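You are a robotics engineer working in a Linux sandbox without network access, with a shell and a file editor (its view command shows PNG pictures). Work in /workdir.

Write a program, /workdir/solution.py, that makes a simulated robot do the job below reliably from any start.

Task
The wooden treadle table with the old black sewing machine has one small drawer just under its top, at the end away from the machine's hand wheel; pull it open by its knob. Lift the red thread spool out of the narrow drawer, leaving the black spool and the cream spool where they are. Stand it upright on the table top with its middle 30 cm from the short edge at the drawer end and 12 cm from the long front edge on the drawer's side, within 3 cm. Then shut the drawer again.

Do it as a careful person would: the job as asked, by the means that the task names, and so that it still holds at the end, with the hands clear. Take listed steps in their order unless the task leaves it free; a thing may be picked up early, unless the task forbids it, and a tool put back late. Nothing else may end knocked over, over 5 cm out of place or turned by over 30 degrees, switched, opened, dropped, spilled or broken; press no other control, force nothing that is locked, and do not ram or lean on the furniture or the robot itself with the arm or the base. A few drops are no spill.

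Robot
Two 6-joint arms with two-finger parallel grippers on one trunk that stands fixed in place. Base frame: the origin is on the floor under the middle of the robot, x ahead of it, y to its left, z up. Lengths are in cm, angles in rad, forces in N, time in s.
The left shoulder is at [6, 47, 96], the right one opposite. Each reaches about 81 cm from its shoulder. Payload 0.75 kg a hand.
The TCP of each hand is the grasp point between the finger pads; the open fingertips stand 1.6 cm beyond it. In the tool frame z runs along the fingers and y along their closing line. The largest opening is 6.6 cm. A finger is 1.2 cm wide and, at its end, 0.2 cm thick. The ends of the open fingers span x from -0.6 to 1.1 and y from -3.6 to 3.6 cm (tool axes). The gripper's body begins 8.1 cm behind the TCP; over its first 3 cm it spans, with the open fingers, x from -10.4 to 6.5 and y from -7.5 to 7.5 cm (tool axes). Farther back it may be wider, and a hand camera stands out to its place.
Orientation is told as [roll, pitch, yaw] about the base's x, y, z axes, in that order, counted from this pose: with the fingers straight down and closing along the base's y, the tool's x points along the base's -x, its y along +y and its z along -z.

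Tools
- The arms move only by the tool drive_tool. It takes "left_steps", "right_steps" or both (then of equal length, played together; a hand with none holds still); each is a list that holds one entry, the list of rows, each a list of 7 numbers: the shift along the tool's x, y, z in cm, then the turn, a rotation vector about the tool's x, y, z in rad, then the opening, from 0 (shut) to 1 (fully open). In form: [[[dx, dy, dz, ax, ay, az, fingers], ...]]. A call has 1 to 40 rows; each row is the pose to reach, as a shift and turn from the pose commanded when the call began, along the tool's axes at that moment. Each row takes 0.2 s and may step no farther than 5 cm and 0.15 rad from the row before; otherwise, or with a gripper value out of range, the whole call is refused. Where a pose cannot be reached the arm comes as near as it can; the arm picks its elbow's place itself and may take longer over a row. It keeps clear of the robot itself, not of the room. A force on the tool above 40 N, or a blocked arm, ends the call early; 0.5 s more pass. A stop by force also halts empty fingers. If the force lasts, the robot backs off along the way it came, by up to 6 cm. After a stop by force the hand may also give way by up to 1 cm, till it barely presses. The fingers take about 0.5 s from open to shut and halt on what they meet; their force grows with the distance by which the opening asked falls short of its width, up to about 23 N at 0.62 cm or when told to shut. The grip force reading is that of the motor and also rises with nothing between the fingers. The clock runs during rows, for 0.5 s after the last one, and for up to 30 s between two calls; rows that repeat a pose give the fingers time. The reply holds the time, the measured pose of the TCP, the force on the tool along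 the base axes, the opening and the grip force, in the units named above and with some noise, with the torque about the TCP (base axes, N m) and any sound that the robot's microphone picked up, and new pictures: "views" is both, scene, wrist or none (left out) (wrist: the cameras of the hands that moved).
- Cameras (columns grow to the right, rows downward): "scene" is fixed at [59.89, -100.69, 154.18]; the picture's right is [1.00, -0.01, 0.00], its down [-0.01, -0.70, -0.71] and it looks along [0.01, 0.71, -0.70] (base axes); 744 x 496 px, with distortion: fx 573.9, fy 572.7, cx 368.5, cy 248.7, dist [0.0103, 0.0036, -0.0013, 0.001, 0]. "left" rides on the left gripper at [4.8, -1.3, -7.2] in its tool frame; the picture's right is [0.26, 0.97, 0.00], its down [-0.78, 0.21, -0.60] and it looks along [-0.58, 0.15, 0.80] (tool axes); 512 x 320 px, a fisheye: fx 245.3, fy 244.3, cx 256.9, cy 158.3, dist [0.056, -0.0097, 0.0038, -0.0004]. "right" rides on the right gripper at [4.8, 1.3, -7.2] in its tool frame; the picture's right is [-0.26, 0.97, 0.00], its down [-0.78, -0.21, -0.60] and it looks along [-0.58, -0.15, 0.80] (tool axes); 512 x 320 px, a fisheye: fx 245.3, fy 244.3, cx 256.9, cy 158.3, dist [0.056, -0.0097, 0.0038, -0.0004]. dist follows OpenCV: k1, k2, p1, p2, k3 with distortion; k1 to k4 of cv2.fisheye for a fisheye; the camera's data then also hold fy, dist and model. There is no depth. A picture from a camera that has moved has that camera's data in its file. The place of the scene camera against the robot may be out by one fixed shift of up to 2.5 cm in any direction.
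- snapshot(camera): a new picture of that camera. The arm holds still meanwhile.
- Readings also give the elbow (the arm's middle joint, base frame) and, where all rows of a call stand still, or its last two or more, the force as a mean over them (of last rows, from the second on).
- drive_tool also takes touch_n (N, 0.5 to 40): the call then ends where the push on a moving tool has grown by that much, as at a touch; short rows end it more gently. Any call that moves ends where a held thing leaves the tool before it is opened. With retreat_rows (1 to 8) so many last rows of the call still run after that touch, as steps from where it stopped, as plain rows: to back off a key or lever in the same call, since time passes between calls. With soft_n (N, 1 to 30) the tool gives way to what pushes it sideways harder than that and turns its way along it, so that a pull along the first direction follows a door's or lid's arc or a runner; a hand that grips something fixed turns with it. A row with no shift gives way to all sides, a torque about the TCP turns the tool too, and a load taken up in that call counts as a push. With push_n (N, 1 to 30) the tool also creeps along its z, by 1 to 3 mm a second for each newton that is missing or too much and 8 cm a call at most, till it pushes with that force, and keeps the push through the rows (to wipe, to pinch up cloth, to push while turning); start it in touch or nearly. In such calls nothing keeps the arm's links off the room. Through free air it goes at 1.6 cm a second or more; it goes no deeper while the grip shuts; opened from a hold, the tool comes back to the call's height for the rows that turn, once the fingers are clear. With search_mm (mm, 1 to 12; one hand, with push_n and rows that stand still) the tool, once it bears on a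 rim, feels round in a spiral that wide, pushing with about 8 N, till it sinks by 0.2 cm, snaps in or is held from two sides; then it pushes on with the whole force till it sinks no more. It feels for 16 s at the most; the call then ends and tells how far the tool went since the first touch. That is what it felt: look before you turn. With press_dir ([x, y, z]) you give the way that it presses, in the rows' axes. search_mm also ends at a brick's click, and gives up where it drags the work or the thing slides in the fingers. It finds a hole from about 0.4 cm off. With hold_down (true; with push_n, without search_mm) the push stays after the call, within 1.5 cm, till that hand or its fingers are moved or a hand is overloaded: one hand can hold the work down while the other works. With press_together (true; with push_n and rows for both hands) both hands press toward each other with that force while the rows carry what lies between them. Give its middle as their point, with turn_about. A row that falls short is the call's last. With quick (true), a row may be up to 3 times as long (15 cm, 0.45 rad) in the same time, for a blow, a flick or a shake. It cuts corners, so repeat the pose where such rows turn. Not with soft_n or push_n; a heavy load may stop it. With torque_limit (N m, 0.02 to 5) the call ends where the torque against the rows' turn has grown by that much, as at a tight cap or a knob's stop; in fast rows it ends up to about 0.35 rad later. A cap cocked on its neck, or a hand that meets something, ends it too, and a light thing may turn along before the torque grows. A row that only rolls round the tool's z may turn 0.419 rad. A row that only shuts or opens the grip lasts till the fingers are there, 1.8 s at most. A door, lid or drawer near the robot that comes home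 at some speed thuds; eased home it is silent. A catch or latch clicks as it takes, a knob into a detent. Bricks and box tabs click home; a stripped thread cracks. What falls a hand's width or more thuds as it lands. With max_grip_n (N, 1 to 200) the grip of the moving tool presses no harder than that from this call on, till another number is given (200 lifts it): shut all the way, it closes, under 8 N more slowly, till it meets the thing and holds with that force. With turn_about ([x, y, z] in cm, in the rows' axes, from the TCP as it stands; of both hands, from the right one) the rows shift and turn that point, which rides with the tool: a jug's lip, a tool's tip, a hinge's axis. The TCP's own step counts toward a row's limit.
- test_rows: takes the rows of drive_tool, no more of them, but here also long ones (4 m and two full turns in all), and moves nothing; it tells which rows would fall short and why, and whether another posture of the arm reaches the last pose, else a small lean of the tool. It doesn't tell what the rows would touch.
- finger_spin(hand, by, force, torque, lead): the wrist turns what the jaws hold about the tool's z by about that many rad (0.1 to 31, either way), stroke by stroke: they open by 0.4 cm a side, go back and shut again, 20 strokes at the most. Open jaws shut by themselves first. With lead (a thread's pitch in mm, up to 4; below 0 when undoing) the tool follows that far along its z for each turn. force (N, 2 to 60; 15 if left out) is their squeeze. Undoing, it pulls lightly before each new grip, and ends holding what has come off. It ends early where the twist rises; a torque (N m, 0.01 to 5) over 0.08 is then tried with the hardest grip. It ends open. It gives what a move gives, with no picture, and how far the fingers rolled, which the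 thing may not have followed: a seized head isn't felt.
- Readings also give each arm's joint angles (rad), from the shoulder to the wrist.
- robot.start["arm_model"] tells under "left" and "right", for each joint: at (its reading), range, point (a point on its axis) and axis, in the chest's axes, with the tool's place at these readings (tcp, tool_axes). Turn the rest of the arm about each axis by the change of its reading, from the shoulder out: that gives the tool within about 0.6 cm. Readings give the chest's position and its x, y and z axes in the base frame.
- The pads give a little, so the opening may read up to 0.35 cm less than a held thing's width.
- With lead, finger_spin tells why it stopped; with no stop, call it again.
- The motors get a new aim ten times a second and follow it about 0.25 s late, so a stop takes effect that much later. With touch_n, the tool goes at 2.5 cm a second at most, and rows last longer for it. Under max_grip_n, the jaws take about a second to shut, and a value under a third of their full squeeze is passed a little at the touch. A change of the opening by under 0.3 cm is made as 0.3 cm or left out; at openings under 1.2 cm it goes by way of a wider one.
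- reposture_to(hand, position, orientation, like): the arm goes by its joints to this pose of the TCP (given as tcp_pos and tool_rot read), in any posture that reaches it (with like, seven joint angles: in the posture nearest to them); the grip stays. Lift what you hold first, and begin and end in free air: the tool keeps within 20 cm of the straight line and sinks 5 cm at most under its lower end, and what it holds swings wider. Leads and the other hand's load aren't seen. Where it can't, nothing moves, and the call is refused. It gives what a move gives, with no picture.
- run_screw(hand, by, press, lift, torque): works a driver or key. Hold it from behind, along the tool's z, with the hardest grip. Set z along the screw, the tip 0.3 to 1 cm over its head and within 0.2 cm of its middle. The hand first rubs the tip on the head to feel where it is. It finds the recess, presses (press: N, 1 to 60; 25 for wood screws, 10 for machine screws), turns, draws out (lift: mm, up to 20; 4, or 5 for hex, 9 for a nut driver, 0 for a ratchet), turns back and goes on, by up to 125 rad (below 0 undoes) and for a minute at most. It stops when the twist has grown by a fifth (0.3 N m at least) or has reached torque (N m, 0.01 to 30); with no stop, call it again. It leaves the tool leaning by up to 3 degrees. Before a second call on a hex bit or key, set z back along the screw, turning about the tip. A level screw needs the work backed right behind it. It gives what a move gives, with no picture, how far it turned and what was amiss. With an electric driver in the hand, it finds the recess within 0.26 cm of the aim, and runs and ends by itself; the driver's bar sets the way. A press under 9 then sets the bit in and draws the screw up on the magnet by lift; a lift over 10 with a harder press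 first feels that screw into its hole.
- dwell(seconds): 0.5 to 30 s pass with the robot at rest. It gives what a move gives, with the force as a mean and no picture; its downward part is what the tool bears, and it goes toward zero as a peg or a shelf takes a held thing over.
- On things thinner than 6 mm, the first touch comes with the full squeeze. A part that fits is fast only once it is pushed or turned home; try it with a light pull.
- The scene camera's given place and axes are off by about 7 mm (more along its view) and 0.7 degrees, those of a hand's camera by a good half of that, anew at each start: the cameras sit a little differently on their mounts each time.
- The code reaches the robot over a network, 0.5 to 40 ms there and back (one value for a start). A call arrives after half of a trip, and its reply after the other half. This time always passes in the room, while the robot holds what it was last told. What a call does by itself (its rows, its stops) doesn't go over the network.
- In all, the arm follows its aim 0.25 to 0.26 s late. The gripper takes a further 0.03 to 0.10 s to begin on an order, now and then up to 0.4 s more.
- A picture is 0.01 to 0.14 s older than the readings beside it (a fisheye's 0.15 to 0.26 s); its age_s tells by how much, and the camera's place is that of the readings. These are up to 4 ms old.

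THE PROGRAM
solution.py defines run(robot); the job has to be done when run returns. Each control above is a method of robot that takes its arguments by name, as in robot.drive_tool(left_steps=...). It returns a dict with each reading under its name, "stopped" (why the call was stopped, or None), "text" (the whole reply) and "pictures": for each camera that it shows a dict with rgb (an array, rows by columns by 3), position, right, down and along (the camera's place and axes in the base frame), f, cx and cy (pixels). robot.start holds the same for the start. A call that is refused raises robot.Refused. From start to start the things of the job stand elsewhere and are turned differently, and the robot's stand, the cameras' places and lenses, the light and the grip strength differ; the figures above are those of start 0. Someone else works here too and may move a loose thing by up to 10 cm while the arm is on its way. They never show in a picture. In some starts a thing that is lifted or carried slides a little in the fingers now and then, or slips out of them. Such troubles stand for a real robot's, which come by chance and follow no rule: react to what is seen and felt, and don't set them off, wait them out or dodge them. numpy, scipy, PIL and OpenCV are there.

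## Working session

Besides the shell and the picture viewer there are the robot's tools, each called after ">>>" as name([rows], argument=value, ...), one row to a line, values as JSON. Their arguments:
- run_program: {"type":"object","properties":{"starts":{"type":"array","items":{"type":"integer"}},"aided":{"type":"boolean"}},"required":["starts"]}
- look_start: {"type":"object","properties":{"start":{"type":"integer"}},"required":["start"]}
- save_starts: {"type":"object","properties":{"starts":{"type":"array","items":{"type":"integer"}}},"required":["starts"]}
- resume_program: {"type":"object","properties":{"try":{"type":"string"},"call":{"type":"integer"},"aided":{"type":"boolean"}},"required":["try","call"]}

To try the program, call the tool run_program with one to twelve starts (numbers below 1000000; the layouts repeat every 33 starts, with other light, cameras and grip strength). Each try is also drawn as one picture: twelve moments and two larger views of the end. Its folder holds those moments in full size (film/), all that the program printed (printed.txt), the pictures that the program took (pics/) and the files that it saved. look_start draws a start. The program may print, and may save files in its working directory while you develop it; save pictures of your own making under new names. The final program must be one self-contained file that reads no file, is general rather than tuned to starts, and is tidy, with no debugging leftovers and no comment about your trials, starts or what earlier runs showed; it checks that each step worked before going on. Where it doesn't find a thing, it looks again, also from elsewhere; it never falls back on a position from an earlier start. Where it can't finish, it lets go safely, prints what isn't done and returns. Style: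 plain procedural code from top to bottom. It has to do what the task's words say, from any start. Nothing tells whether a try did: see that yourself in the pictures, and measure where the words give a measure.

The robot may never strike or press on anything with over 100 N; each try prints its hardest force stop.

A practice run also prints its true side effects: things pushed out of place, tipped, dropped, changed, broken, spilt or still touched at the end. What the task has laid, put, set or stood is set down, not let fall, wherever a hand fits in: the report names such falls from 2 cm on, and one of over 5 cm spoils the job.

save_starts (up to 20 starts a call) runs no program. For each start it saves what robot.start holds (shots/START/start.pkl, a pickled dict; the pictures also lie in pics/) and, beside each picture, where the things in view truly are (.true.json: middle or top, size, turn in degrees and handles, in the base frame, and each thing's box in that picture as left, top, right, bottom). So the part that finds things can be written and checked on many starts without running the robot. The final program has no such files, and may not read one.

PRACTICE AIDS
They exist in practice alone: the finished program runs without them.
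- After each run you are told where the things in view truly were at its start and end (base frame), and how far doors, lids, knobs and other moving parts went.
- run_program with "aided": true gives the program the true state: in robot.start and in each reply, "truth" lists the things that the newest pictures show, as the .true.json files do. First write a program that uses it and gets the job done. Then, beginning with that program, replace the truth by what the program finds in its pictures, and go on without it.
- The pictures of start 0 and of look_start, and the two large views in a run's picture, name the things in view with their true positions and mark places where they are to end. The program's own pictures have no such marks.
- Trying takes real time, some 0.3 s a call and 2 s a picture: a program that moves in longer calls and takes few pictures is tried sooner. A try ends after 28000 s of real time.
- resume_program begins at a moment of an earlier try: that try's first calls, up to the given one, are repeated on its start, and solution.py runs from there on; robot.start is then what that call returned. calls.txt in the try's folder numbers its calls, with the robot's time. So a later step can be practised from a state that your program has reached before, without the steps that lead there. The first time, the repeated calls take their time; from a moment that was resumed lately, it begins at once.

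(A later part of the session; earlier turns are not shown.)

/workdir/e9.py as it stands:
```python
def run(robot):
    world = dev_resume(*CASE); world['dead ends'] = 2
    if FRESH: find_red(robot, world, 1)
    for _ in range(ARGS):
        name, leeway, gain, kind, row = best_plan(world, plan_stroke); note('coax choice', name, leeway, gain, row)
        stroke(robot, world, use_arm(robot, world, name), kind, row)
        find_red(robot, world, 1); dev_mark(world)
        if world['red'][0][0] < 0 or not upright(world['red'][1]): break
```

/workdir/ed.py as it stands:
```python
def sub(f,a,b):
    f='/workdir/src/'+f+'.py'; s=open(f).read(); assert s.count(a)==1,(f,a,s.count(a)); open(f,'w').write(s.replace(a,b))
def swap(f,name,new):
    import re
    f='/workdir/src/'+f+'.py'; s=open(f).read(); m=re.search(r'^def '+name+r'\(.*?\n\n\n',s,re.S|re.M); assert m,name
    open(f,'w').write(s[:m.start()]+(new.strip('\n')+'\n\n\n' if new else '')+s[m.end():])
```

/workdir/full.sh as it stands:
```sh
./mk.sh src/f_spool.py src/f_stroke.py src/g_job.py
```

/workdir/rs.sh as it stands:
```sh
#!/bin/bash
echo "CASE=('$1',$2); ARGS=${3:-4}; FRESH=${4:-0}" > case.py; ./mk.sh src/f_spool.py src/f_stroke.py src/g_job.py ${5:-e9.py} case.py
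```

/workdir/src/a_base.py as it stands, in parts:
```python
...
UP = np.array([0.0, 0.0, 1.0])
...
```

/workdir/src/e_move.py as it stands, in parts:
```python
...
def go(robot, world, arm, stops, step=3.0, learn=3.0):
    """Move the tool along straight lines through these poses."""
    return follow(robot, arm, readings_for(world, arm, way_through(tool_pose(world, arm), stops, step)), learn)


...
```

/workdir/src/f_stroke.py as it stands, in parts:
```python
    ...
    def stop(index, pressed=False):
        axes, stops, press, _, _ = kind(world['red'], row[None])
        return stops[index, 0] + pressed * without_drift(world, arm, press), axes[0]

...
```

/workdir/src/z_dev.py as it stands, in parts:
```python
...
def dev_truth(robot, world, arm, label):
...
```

```bash
cd /workdir && PYTHONPATH=. python3 - <<'E'
from ed import sub
sub('g_job',"""            if in_drawer or world['dead ends'] < 3 or room < -0.6:
                continue
""","""            continue
""")
sub('f_stroke','tips[2] + 0.2 * way + UP]','tips[2] - 1.5 * way + 2 * UP]')
sub('f_stroke',"""        go(robot, world, arm, [stop(6)], 0.3)
""","""        go(robot, world, arm, [stop(6)], 3.0 if kind is tilt_stroke else 0.3)
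        dev_truth(robot, world, arm, 'lifted')  # DEV
""")
E
grep -n "dead ends" src/g_job.py; sed -n '/^def pinch(/,/^def spool_in_hand/p' src/f_spool.py | sed -n 10,26p; ./rs.sh 047_start121 67 1 0 e9.py
```

```text
23:        find_red(robot, world, (-1)**world['dead ends'])
38:                world['dead ends'] = 0
41:            world['dead ends'], world['caution'] = world['dead ends'] + 1, 0.0
42:            if world['dead ends'] > 5:
54:    world = {'pulled': 0.0, 'others': [], 'red': None, 'working': None, 'caution': 0.0, 'dead ends': 0,
    arm['opening'] = FULL_OPENING
    if not unchanged(world, approach(robot, world, arm, way_in(corner + 4.5))):
        return False
    set_fingers(robot, arm, opening)
    go(robot, world, arm, [way_in(max(near, corner)), way_in(near)], 1.0)
    settle(robot, world, arm, way_in(near))
    if unchanged(world, look(robot, world, arm)):
        if feel_toward(robot, world, arm, [way_in(corner)] * int(near > corner + 0.3) + [way_in(0)], 0.6):
            settle(robot, world, arm, way_in(0), tries=2, learn=0.3)
        if np.linalg.norm(way_in(0)[0] - tool_pose(world, arm)[0]) < 0.7:
            dev_truth(robot, world, arm, 'at grip')  # DEV
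            set_fingers(robot, arm, 0.0)
            arm['held'] = seen_from(tool_pose(world, arm), world['red'])
    note('pinched', arm['width'])  # DEV
    if holding(arm):
        go(robot, world, arm, [way_in(corner)], 0.8)
    if not holding(arm):
```

>>> resume_program(try="047_start121", call=67, aided=true)

```text
start 121: the program ran to its end; ended at 254 s after 37 calls; force stops 0; side effects: old spool tipped; picture: runs/059_start121/film.png
truly, at the start (base frame, cm): treadle table drawer middle [59.1, 5.8, 68.4], slid to 0.0 (shut 0.0, open 22.5); treadle table top top [75.5, -16.5, 76.0], turned -70.0 degrees
truly, at the end (base frame, cm): treadle table drawer middle [38.0, -1.8, 68.4], slid to 22.5 (shut 0.0, open 22.5); thread spool middle [48.5, 4.7, 68.3], turned 102.0 degrees; treadle table top top [75.5, -16.5, 76.0], turned -70.0 degrees; thread spool middle [37.1, -3.8, 69.2], turned -90.0 degrees; thread spool middle [48.3, 0.3, 69.2], turned -90.0 degrees
truly, parts that move: treadle table drawer slides from 0 (shut) to 225 (open) mm: 0 at the start, 0 to 225 on the way, 225 at the end
```

```bash
cd /workdir && d=$(ls -d runs/* | tail -1); echo $d; grep -E "coax choice|  feel|  pressed|  dragged|red in drawer|TRUE" $d/notes.txt | cut -c1-150 | tail -12
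```

```text
runs/059_start121
[16]   feel [4.97, -9.37, 0.0] [-0.1, 0.08, -0.16] [-11.4, -17.6, 8.4] 
[17]   feel [5.52, -9.4, -0.19] [-0.13, 0.13, -0.11] [-16.7, -19.5, 9.8] 
[18] TRUE beside [1.94, -12.87, -6.8, 0.0, -90.0] tip [6.79, -8.96, -1.05] low [5.1, -8.99, -4.21]
[19]   pressed [0.09, 0.24, 0.1] [-17.0, -21.2, 11.8]
[20] TRUE pressed [1.94, -12.87, -6.8, 0.0, -90.0] tip [7.02, -8.85, -1.03] low [5.35, -8.85, -4.2]
[21]   dragged [0.3, 0.25, 0.16] [11.0, 16.0, -8.6]
[22] TRUE dragged [1.94, -12.87, -6.8, 0.0, -90.0] tip [5.23, -8.75, -1.07] low [3.57, -8.71, -4.24]
[23]   dragged [0.46, 0.08, 0.46] [7.4, 11.5, -6.6]
[24] TRUE dragged [4.12, -9.2, -6.4, 39.0, 81.0] tip [3.67, -8.82, -1.47] low [2.02, -8.74, -4.65]
[26] TRUE lifted [1.94, -12.87, -6.8, 0.0, -90.0] tip [1.69, -8.63, -0.33] low [0.01, -8.58, -3.49]
[28] TRUE out [1.94, -12.87, -6.8, 0.0, -90.0] tip [-1.51, -8.86, 3.57] low [-3.19, -8.83, 0.41]
[37] red in drawer [6.31, -8.29, -6.8, 0.0, 0.0, 1.0, 4.87, 20.74] [3.52, -8.71, -7.7, 1.0, -0.1, 0.0, 80.89, 43.61]
```

```bash
cd /workdir && PYTHONPATH=. python3 - <<'E'
from ed import sub
sub('f_stroke','tips[2] - 1.5 * way + 2 * UP]','tips[2] + UP]')
sub('f_stroke',"""        go(robot, world, arm, [stop(6)], 3.0 if kind is tilt_stroke else 0.3)
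        dev_truth(robot, world, arm, 'lifted')  # DEV
""","""        go(robot, world, arm, [stop(6)], 0.3)
""")
E
./full.sh; diff -r src_bak8 src | grep -c '^[<>]'
```

```text
41
```

>>> run_program(starts=[88,154,187,220], aided=false)

```text
start 88: the program ran to its end; ended at 309 s after 113 calls; force stops 1, the hardest at 40 N; side effects: old spool tipped; old spool on the floor; old spool was dropped, not set down; picture: runs/060_start88/film.png
truly, at the start (base frame, cm): treadle table drawer middle [59.1, 5.8, 68.4], slid to 0.0 (shut 0.0, open 22.5); treadle table top top [75.5, -16.5, 76.0], turned -70.0 degrees
truly, at the end (base frame, cm): treadle table drawer middle [38.0, -1.8, 68.4], slid to 22.49 (shut 0.0, open 22.5); thread spool middle [53.5, -41.4, 2.5], turned -82.0 degrees; treadle table top top [75.5, -16.5, 76.0], turned -70.0 degrees
truly, parts that move: treadle table drawer slides from 0 (shut) to 225 (open) mm: 0 at the start, 0 to 225 on the way, 224.9 at the end
Stopped because the red spool was not found. Not done: stand the red spool at its place; shut the drawer.

start 154: the program ran to its end; ended at 475 s after 138 calls; force stops 0; side effects: old spool tipped; picture: runs/060_start154/film.png
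truly, at the start (base frame, cm): treadle table drawer middle [59.1, 5.9, 68.4], slid to 0.0 (shut 0.0, open 22.5); treadle table top top [75.5, -16.5, 76.0], turned -70.0 degrees
truly, at the end (base frame, cm): treadle table drawer middle [38.1, -1.8, 68.4], slid to 22.42 (shut 0.0, open 22.5); thread spool middle [48.2, 3.9, 68.3], turned 110.0 degrees; treadle table top top [75.5, -16.5, 76.0], turned -70.0 degrees
truly, parts that move: treadle table drawer slides from 0 (shut) to 225 (open) mm: 0 at the start, 0 to 224.2 on the way, 224.2 at the end
Stopped because there is no room to take the red spool. Not done: stand the red spool at its place; shut the drawer.

start 187: the program ran to its end; ended at 530 s after 153 calls; force stops 0; side effects: old spool tipped; old spool was dropped, not set down; thread spool was let fall 6 cm into its place; picture: runs/060_start187/film.png
truly, at the start (base frame, cm): treadle table drawer middle [59.1, 5.8, 68.4], slid to 0.0 (shut 0.0, open 22.5); treadle table top top [75.5, -16.5, 76.0], turned -70.0 degrees
truly, at the end (base frame, cm): treadle table drawer middle [38.1, -1.8, 68.4], slid to 22.44 (shut 0.0, open 22.5); thread spool middle [46.5, 2.0, 68.3], turned -23.0 degrees; treadle table top top [75.5, -16.5, 76.0], turned -70.0 degrees
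truly, parts that move: treadle table drawer slides from 0 (shut) to 225 (open) mm: 0 at the start, 0 to 225 on the way, 224.4 at the end
Stopped because there is no room to take the red spool. Not done: stand the red spool at its place; shut the drawer.

start 220: the program ran to its end; ended at 497 s after 156 calls; force stops 0; side effects: old spool tipped; picture: runs/060_start220/film.png
truly, at the start (base frame, cm): treadle table drawer middle [59.1, 5.8, 68.4], slid to 0.0 (shut 0.0, open 22.5); treadle table top top [75.5, -16.5, 76.0], turned -70.0 degrees
truly, at the end (base frame, cm): treadle table drawer middle [38.0, -1.9, 68.4], slid to 22.5 (shut 0.0, open 22.5); thread spool middle [48.7, 3.9, 68.3], turned 109.0 degrees; treadle table top top [75.5, -16.5, 76.0], turned -70.0 degrees
truly, parts that move: treadle table drawer slides from 0 (shut) to 225 (open) mm: 0 at the start, 0 to 225 on the way, 225 at the end
Stopped because there is no room to take the red spool. Not done: stand the red spool at its place; shut the drawer.
```

```bash
cd /workdir && ls && cat src/f_stroke.py
```

```text
ba.pkl
case.py
col.py
cx.sh
d1.py
d2.py
d3.py
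d4.py
d5.py
d6.py
d7.py
d8.py
dev.py
dev_pre.py
ds.py
ds2.py
e1.py
e10.py
e11.py
e2.py
e3.py
e4.py
e5.py
e6.py
e7.py
e8.py
e9.py
ed.py
exp1.py
exp2.py
exp3.py
exp4.py
exp5.py
final.sh
fing.py
full.sh
geo.py
goal.py
kin.py
lagv.py
lib.py
lib2.py
ln.sh
looks.pkl
m0.png
m1.png
m2.png
mk.sh
mont.py
mot.py
mp.py
nt.sh
o0.txt
o1.txt
o2.txt
old_sol.py
ov.py
p1.py
p10.py
p11.py
p12.py
p2.py
p3.py
p4.py
p5.py
p6.py
p7.py
p8.py
p9.py
pics
pnp.py
pnp2.py
q1.py
q2.py
q3.py
q4.py
q5.py
q6.py
r1.py
r2.py
r3.py
r4.py
r5.py
r6.py
r7.py
r8.py
r9.py
ride.py
rs.sh
runs
s1.py
s10.py
s11.py
s12.py
s13.py
s14.py
s15.py
s16.py
s17.py
s18.py
s19.py
s2.py
s20.py
s21.py
s3.py
s4.py
s5.py
s6.py
s7.py
s8.py
s9.py
shots
show.py
solution.py
src
src_bak5
src_bak6
src_bak7
src_bak7b
src_bak8
start0
stops.py
survey.pkl
surveys.pkl
sv.py
t1.py
t2.py
t3.py
t4.py
t5.py
t6.py
tr.py
vis0.py
z.png
z2.png
# ---------------------------------------------------------------- coaxing the spool out of a tight place

LANE = WALL_INNER - SPOOL_RADIUS
FLAT_PITCH = 65.5
OPEN_FINGERS = np.vstack([(FINGER + [0, FULL_OPENING / 2, 0]) * [1, side, 1] for side in (-1, 1)])


def walls(world):
    """The side walls and the front wall: the way to each, and how far that way a spool's middle can be."""
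    return np.array([[0, 1, 0, LANE + DRAWER_V], [0, -1, 0, LANE - DRAWER_V],
                     [-1, 0, 0, world['pulled'] - DRAWER_FRONT - SPOOL_RADIUS]])


def wall_gap(wall, middles):
    return wall[3] - middles @ wall[:3]


def crowding(world, middles):
    """The gap that a spool standing at each of these places has to the other spools."""
    gaps = [np.linalg.norm((middles - other[0])[..., :2], axis=-1) - 2 * SPOOL_RADIUS for other in world['others']]
    return np.min([np.full(middles.shape[:-1], 9.0), *gaps], axis=0)


def prospects(world):
    """A function that rates places in the drawer: by the most open place to be reached from there, less the way."""
    step, front = 0.25, DRAWER_FRONT + SPOOL_RADIUS - world['pulled']
    ticks = np.arange(front - 1, 9.0, step), DRAWER_V + np.arange(-LANE, LANE + step, step)
    places = np.stack(np.meshgrid(*ticks, [STANDING_LEVEL], indexing='ij'), -1)[:, :, 0]
    u, beside, crowd = places[..., 0], LANE - abs(places[..., 1] - DRAWER_V), crowding(world, places)
    lengthwise = ramp(-u, 3, 7) * ramp(u - front, 0, 4)
    openness = 10 * np.minimum(np.minimum(beside + 1.2 * lengthwise, 2), np.minimum(0.3 - 0.6 * u, 0.7 * crowd))
    costs, rating = step * np.array([[4, 3, 4], [2.5, 0, 2.5], [1.6, 1, 1.6]]), openness
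    for _ in range(len(u)):
        rating = np.maximum(rating, grey_dilation(rating, structure=-costs) - 2 * np.maximum(0.3 - crowd, 0))
    return lambda middles: map_coordinates(rating, (middles - places[0, 0]).T[:2] / step, order=1, mode='nearest')


def lower_tip(axes):
    """The outer edge of the lower one of the open fingertips, for each of these stacked axes."""
    return FINGERTIP - np.outer(np.sign(axes[:, 2, 1]), [0, FULL_OPENING / 2 + FINGER_SECTIONS[-1, 4], 0])


def stroke_stops(axes, tips, heading, slope):
    """The tool's positions for these places of the lower fingertip, with the ways in and out under the top's edge."""
    outward = -attitude(heading, 90 - slope)[..., 2]
    mouths = [tip + np.clip(tip[:, :1] + 1.5, 2, 10) * outward for tip in (tips[0], tips[-1])]
    stands = [backed_off((mouth, axes), 3.0)[0] for mouth in mouths]
    return placing(lower_tip(axes), axes, [stands[0], mouths[0], *tips, mouths[1], stands[1]])[0]


def hook_stroke(spool, rows):
    """The lower finger's sloping back is laid on the spool's far rim and draws it along.

    Each kind of stroke returns the tool's axes, its stops, the way to press, the spool after it and its worth.
    """
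    heading, pitch, spin, over, lift, slope, veer, length = rows.T
    axes, dip = attitude(heading, pitch, 0, spin), over * np.tan(np.radians(FLAT_PITCH - pitch))
    touch = spool[0] + (SPOOL_RADIUS + over)[:, None] * level_way(heading) + np.outer(SPOOL_HEIGHT / 2 - dip, UP)
    drag = -length[:, None] * level_way(heading + veer)
    tips = [touch + np.outer(dip + lift, UP), touch, touch + drag / 2, touch + drag, touch + drag + np.outer(dip + 0.7, UP)]
    worth = 0.4 * ramp(FLAT_PITCH - pitch, 2, 10) + 0.4 * ramp(over, 0, 0.9) + 0.2 * ramp(slope, 3, 20)
    worth += 0.3 * lift - (veer / 50)**2 - 0.75
    return axes, stroke_stops(axes, tips, heading, slope), -0.45 * UP, (spool[0] + drag, UP), worth


def tilt_stroke(spool, rows):
    """The lower fingertip is set on the spool's near rim and tips it toward the hand like a book."""
    heading, pitch, spin, over, lift, slope, veer = rows.T
    axes, way = attitude(heading, pitch, 0, spin), level_way(heading + veer)
    foot = spool[0] - SPOOL_RADIUS * way - SPOOL_HEIGHT / 2 * UP
    tips = [foot + (over * np.cos(tilt) - SPOOL_HEIGHT * np.sin(tilt))[:, None] * way
            + np.outer(over * np.sin(tilt) + SPOOL_HEIGHT * np.cos(tilt) + eased, UP)
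            for tilt, eased in ((0, 0), (0.4, 0), (0.78, 0.1))]
    tips = [tips[0] + np.outer(lift, UP), *tips, tips[2] + UP]
    lying = foot - SPOOL_HEIGHT / 2 * way + SPOOL_RADIUS * UP, -way
    return axes, stroke_stops(axes, tips, heading, slope), -0.3 * UP, lying, 2 * over - (veer / 30)**2 - 1


def roll_stroke(wall, lengthwise, spool, rows):
    """The lower fingertip presses the spool to a wall and rolls it along that."""
    heading, pitch, spin, depth, behind, length, aside, slope, veer = rows.T
    axes, toward, gap = attitude(heading, pitch, 0, spin), wall[:3], wall_gap(wall, spool[0])
    points = spread_out(placing(lower_tip(axes), axes, -np.outer(depth, UP)), OPEN_FINGERS)
    points[np.linalg.norm(points[..., :2], axis=-1) > 4.5] = 9.0
    tips, worth = [], 0.6 * ramp(depth, 0.7, 1.25) + 0.8 * ramp(aside, 0.1, 0.6) - 0.3 * max(gap - 0.8, 0) - 1.3
    for rolled in (0 * length, length / 2, length, length + 0.35):
        along = points @ lengthwise + (rolled - behind)[:, None]
        reach = np.where(abs(along) < SPOOL_RADIUS, points @ toward + np.sqrt(abs(SPOOL_RADIUS**2 - along**2)), -9)
        # Only the finger's inner edge, which is every other point, bites, and only well below the spool's rim.
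        biting, touching = np.where(points[..., 2] < -0.45, reach, -9)[:, ::2], np.where(points[..., 2] < 0, reach, -9)
        ahead = along[np.arange(len(rows)), 2 * biting.argmax(1)]
        worth -= 2 * np.maximum(touching.max(1) - biting.max(1) - 0.08, 0) + 2 * np.maximum(abs(ahead + 0.4) - 0.8, 0)
        shift = np.c_[2 * rolled - behind, gap - biting.max(1), SPOOL_HEIGHT / 2 - depth]
        tips.append(spool[0] + shift @ [lengthwise, toward, UP])
    tips = [tips[0] - np.outer(gap + aside, toward), *tips[:3], tips[2] - np.outer(aside, toward) + 0.5 * UP]
    end = spool[0] + gap * toward + np.outer(length, lengthwise)
    return axes, stroke_stops(axes, tips, heading + veer, slope), 0.85 * toward, (end, UP), worth


def stroke_room(world, arm, axes, stops, press):
    """The least room that the hand has along each stroke, and the arm's ease.

    The fingertips may brush another spool a little toward its wall; the rest of the hand keeps well clear.
    """
    local, others, gaps = hand_points(arm['name'], FULL_OPENING), world['others'], []
    hand, at_tip, at_body = local @ np.swapaxes(axes, 1, 2), local[:, 2] > -2.5, local[:, 2] < -6
    brushed = [(middle + [0, np.copysign(min(LANE - abs(middle[1] - DRAWER_V), 0.6), middle[1] - DRAWER_V), 0], axis)
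               for middle, axis in others]
    # A finger that is laid on a spool can give way to the top's edge; one that reaches down beside it would wedge.
    margin = world['caution'] + (-0.1 if press[2] else 0.1)
    for index in (0, 1, 1.2, 1.4, 1.6, 1.8, 2, 3, 3.5, 4, 4.5, 5, 6, 6.25, 6.5, 7):
        first, share = int(index), index % 1
        points = hand + (stops[first] + share * (stops[first + 1] - stops[first]))[:, None]
        points += 0.4 * (3 <= index <= 5) * press * [1, 1, 0]
        gaps += [room_gap(world, points) - margin - 0.2 * (index < 1.3 or index > 6.4), spools_gap(points[:, at_tip], brushed) + 0.2,
                 spools_gap(points[:, ~at_tip], others), spools_gap(points[:, at_body], others) - 0.45]
        if index <= 2:
            gaps.append(spools_gap(points, [world['red']]) - 0.1)
    return np.min(gaps, axis=0), np.min([arm_ease(world, arm, (stops[i], axes)) for i in (0, 3, 5, 8)], axis=0)


def plan_stroke(world, arm):
    """The best stroke for this arm: its merit, its room, its gain, its kind and its row of figures.

    The spool is tipped over only where nothing else has been found.
    """
    red, rating, best = world['red'], prospects(world), (-np.inf,)
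    hook = [(0.3, 1.2), (0.05, 0.6), (3, 45), (-28, 28), (1, 8)]
    roll = [(0.7, 1.8), (0, 1.8), (0.6, 1.8), (0.15, 0.8)]
    choices = [(hook_stroke, [(-45, 45), (35, 62), (spin, spin), *hook]) for spin in (-90, 90)]
    if world['dead ends'] > 1:
        tilt = [(0.4, 0.75), (0.2, 0.3), (8, 45), (-20, 20)]
        choices += [(tilt_stroke, [(-30, 30), (50, FLAT_PITCH), (spin, spin), *tilt]) for spin in (-90, 90)]
    for wall in walls(world):
        ways = np.cross(UP, wall[:3]) * [[1], [-1]]
        kind = partial(roll_stroke, wall, ways[np.argmax(rating(red[0] + 1.2 * ways))])
        for side in (-1, 1) if wall_gap(wall, red[0]) < 2 else ():
            flat = [(-45, 45), (50, 80), (90 * side - 20, 90 * side + 20), *roll, (0, 30), (-20, 20)]
            steep = [(-120, 120), (-30, 30), (5 * side - 4, 5 * side + 4), *roll, (70, 90), (0, 0)]
            choices.append((kind, flat if red[0][0] > -3 else steep))
    for kind, bounds in choices:
        def merit(rows):
            axes, stops, press, (end, _), worth = kind(red, rows)
            room, ease = stroke_room(world, arm, axes, stops, press)
            bump = np.min([crowding(world, red[0] + share * (end - red[0])) - 0.3 for share in (0.25, 0.5, 0.75, 1)]
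                          + [wall_gap(wall, end) for wall in walls(world)], axis=0)
            gain = rating(end) - rating(red[0][None])
            worth += 0.35 * np.log(np.maximum(gain, 0) + 0.2) + 2 * np.minimum(gain - 0.35, 0) + np.minimum(bump, 0)
            worth += np.interp(room, (-5, 0, 0.3, 1), (-20, 0, 0.5, 0.8))
            return worth + np.minimum(1.5 * ease - 0.7, 0.12 * np.minimum(ease, 1.5) - 0.15)

        row, value = search(merit, bounds, 32)
        axes, stops, press, (end, _), worth = kind(red, row[None])
        room, ease = stroke_room(world, arm, axes, stops, press)
        note('coax plan', arm['name'], len(row), value, 'room', room[0], 'ease', ease[0], 'worth', worth[0], 'end', end[0, :2] - [0, DRAWER_V], row)  # DEV
        if value > best[0]:
            best = value, min(room[0], ease[0]), rating(end)[0] - rating(red[0][None])[0], kind, row
    return best


def without_drift(world, arm, press):
    """The arm yields mostly across its own plane; a press aimed more that way doesn't make the hand drift aside."""
    shoulder = carry(inverse(table_pose(world['state'])), SHOULDER[arm['name']])
    across = unit(np.cross(UP, world['red'][0] - shoulder))
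    yielding = across * (across @ press) + 0.08 * press
    return press + np.clip(yielding * (press @ press) / (press @ yielding) - press, -0.6, 0.6)


def stroke(robot, world, arm, kind, row):
    def stop(index, pressed=False):
        axes, stops, press, _, _ = kind(world['red'], row[None])
        return stops[index, 0] + pressed * without_drift(world, arm, press), axes[0]

    arm['opening'] = FULL_OPENING
    if not unchanged(world, approach(robot, world, arm, stop(0))):
        return
    go(robot, world, arm, [stop(1)], 1.0)
    way_out = [stop(1), stop(0)]
    undisturbed = unchanged(world, look(robot, world, arm))
    if undisturbed and feel_toward(robot, world, arm, [stop(2)], 0.6, 0.45):
        dev_truth(robot, world, arm, 'beside')  # DEV
        go(robot, world, arm, [stop(3), stop(3, True)], 0.2, 0)
        note('  pressed', tool_pose(world, arm)[0] - stop(3)[0], arm['force'])  # DEV
        dev_truth(robot, world, arm, 'pressed')  # DEV
        for index in (4, 5):
            follow(robot, arm, readings_for(world, arm, way_through(stop(index - 1, True), [stop(index, True)], 0.25)), 0)
            note('  dragged', tool_pose(world, arm)[0] - stop(index)[0], arm['force'])  # DEV
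            dev_truth(robot, world, arm, 'dragged')  # DEV
        go(robot, world, arm, [stop(6)], 0.3)
        way_out = [stop(7), stop(8)]
        world['red'] = tuple(part.ravel() for part in kind(world['red'], row[None])[3])
        world['caution'] /= 2
    elif undisturbed:
        world['caution'] += 0.08
    go(robot, world, arm, way_out, 0.7)
    dev_truth(robot, world, arm, 'out')  # DEV
```

```bash
cd /workdir && cat src/g_job.py && cat final.sh full.sh ed.py
```

```text
# ---------------------------------------------------------------- the job

def move_drawer(robot, world, target):
    for _ in range(6):
        if abs(world['pulled'] - target) < 0.4:
            return
        slide_drawer(robot, world, target)
    raise Unfinished('the drawer did not go all the way')


def best_plan(world, plan):
    """The better of the two arms' plans: the arm's name, the room that the plan has, and its other parts."""
    arms = world['arms']
    plans = {name: plan(world, arms[name]) for name in HANDS}
    name = max(HANDS, key=lambda name: plans[name][0] + 0.1 * (name == world['working']) - 0.25 * arms[name]['misses'])
    return name, *plans[name][1:]


def bring_spool(robot, world):
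    """Look for the red spool and coax or carry it on, till it is seen to stand at its place."""
    wanted_room = 0.3
    for _ in range(30):
        find_red(robot, world, (-1)**world['dead ends'])
        dev_mark(world)  # DEV
        middle, axis = red = world['red']
        if on_top(red) and upright(axis) and np.linalg.norm(middle[:2] - GOAL) < 2:
            return
        in_drawer = upright(axis) and not on_top(red)
        name, room, row = (None, -1, None) if in_drawer and middle[0] > 1.5 else best_plan(world, plan_pinch)
        if in_drawer and room < wanted_room:
            if world['pulled'] < DRAWER_TRAVEL - 0.6:
                move_drawer(robot, world, DRAWER_TRAVEL)
                continue
            stroking, leeway, gain, kind, figures = best_plan(world, plan_stroke)
            note('coax choice', stroking, leeway, gain, figures)  # DEV
            if (gain > 0.3 and leeway > -0.05) or (room < 0 and gain > 0.1 and leeway > -0.2):
                stroke(robot, world, use_arm(robot, world, stroking), kind, figures)
                world['dead ends'] = 0
                continue
        if room < -0.2:
            world['dead ends'], world['caution'] = world['dead ends'] + 1, 0.0
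            if world['dead ends'] > 5:
                raise Unfinished('there is no room to take the red spool')
            continue
        arm = use_arm(robot, world, name)
        if pinch(robot, world, arm, row):
            stand_spool(robot, world, arm)
        else:
            wanted_room, arm['misses'] = wanted_room + 0.15, arm['misses'] + 1
    raise Unfinished('the red spool did not get to its place')


def run(robot):
    world = {'pulled': 0.0, 'others': [], 'red': None, 'working': None, 'caution': 0.0, 'dead ends': 0,
             'state': np.zeros(len(FIRST_DOUBT)), 'covariance': np.diag(FIRST_DOUBT**2),
             'arms': {name: new_arm(robot, name) for name in HANDS}}
    steps_left = ['open the drawer', 'stand the red spool at its place', 'shut the drawer']
    try:
        dev_truth(robot, world, None, '')  # DEV
        locate_table(robot, world)
        move_drawer(robot, world, DRAWER_TRAVEL)
        steps_left.pop(0)
        bring_spool(robot, world)
        steps_left.pop(0)
        world['others'] = []
        move_drawer(robot, world, 0.0)
        steps_left = ['make sure that the red spool is still at its place']
        bring_spool(robot, world)
        print('Done: the red spool stands at its place and the drawer is shut.')
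    except (Unfinished, robot.Refused) as reason:
        print(f"Stopped because {reason}. Not done: {'; '.join(steps_left)}.")
    if world['working']:
        arm = world['arms'][world['working']]
        with suppress(robot.Refused):
            if arm['held']:
                set_down(robot, world, arm)
            set_fingers(robot, arm, FULL_OPENING)
            park(robot, arm)


#!/bin/bash
cat src/a_base.py src/b_arm.py src/c_shape.py src/d_see.py src/d_spools.py src/e_move.py src/f_spool.py src/f_stroke.py src/g_job.py | grep -v '# DEV$' | python3 -c "
import sys,re
s=sys.stdin.read()
s=re.sub(r'\n{4,}','\n\n\n',s); s=re.sub(r'\n+(# -----)',r'\n\n\n\1',s)
open('solution.py','w').write(s.rstrip()+'\n')"
python3 -c "import solution" && wc -l solution.py && ! grep -n "note(\|keep(\|dev_\|DEV\|pickle\|open(" solution.py
./mk.sh src/f_spool.py src/f_stroke.py src/g_job.py
def sub(f,a,b):
    f='/workdir/src/'+f+'.py'; s=open(f).read(); assert s.count(a)==1,(f,a,s.count(a)); open(f,'w').write(s.replace(a,b))
def swap(f,name,new):
    import re
    f='/workdir/src/'+f+'.py'; s=open(f).read(); m=re.search(r'^def '+name+r'\(.*?\n\n\n',s,re.S|re.M); assert m,name
    open(f,'w').write(s[:m.start()]+(new.strip('\n')+'\n\n\n' if new else '')+s[m.end():])
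```

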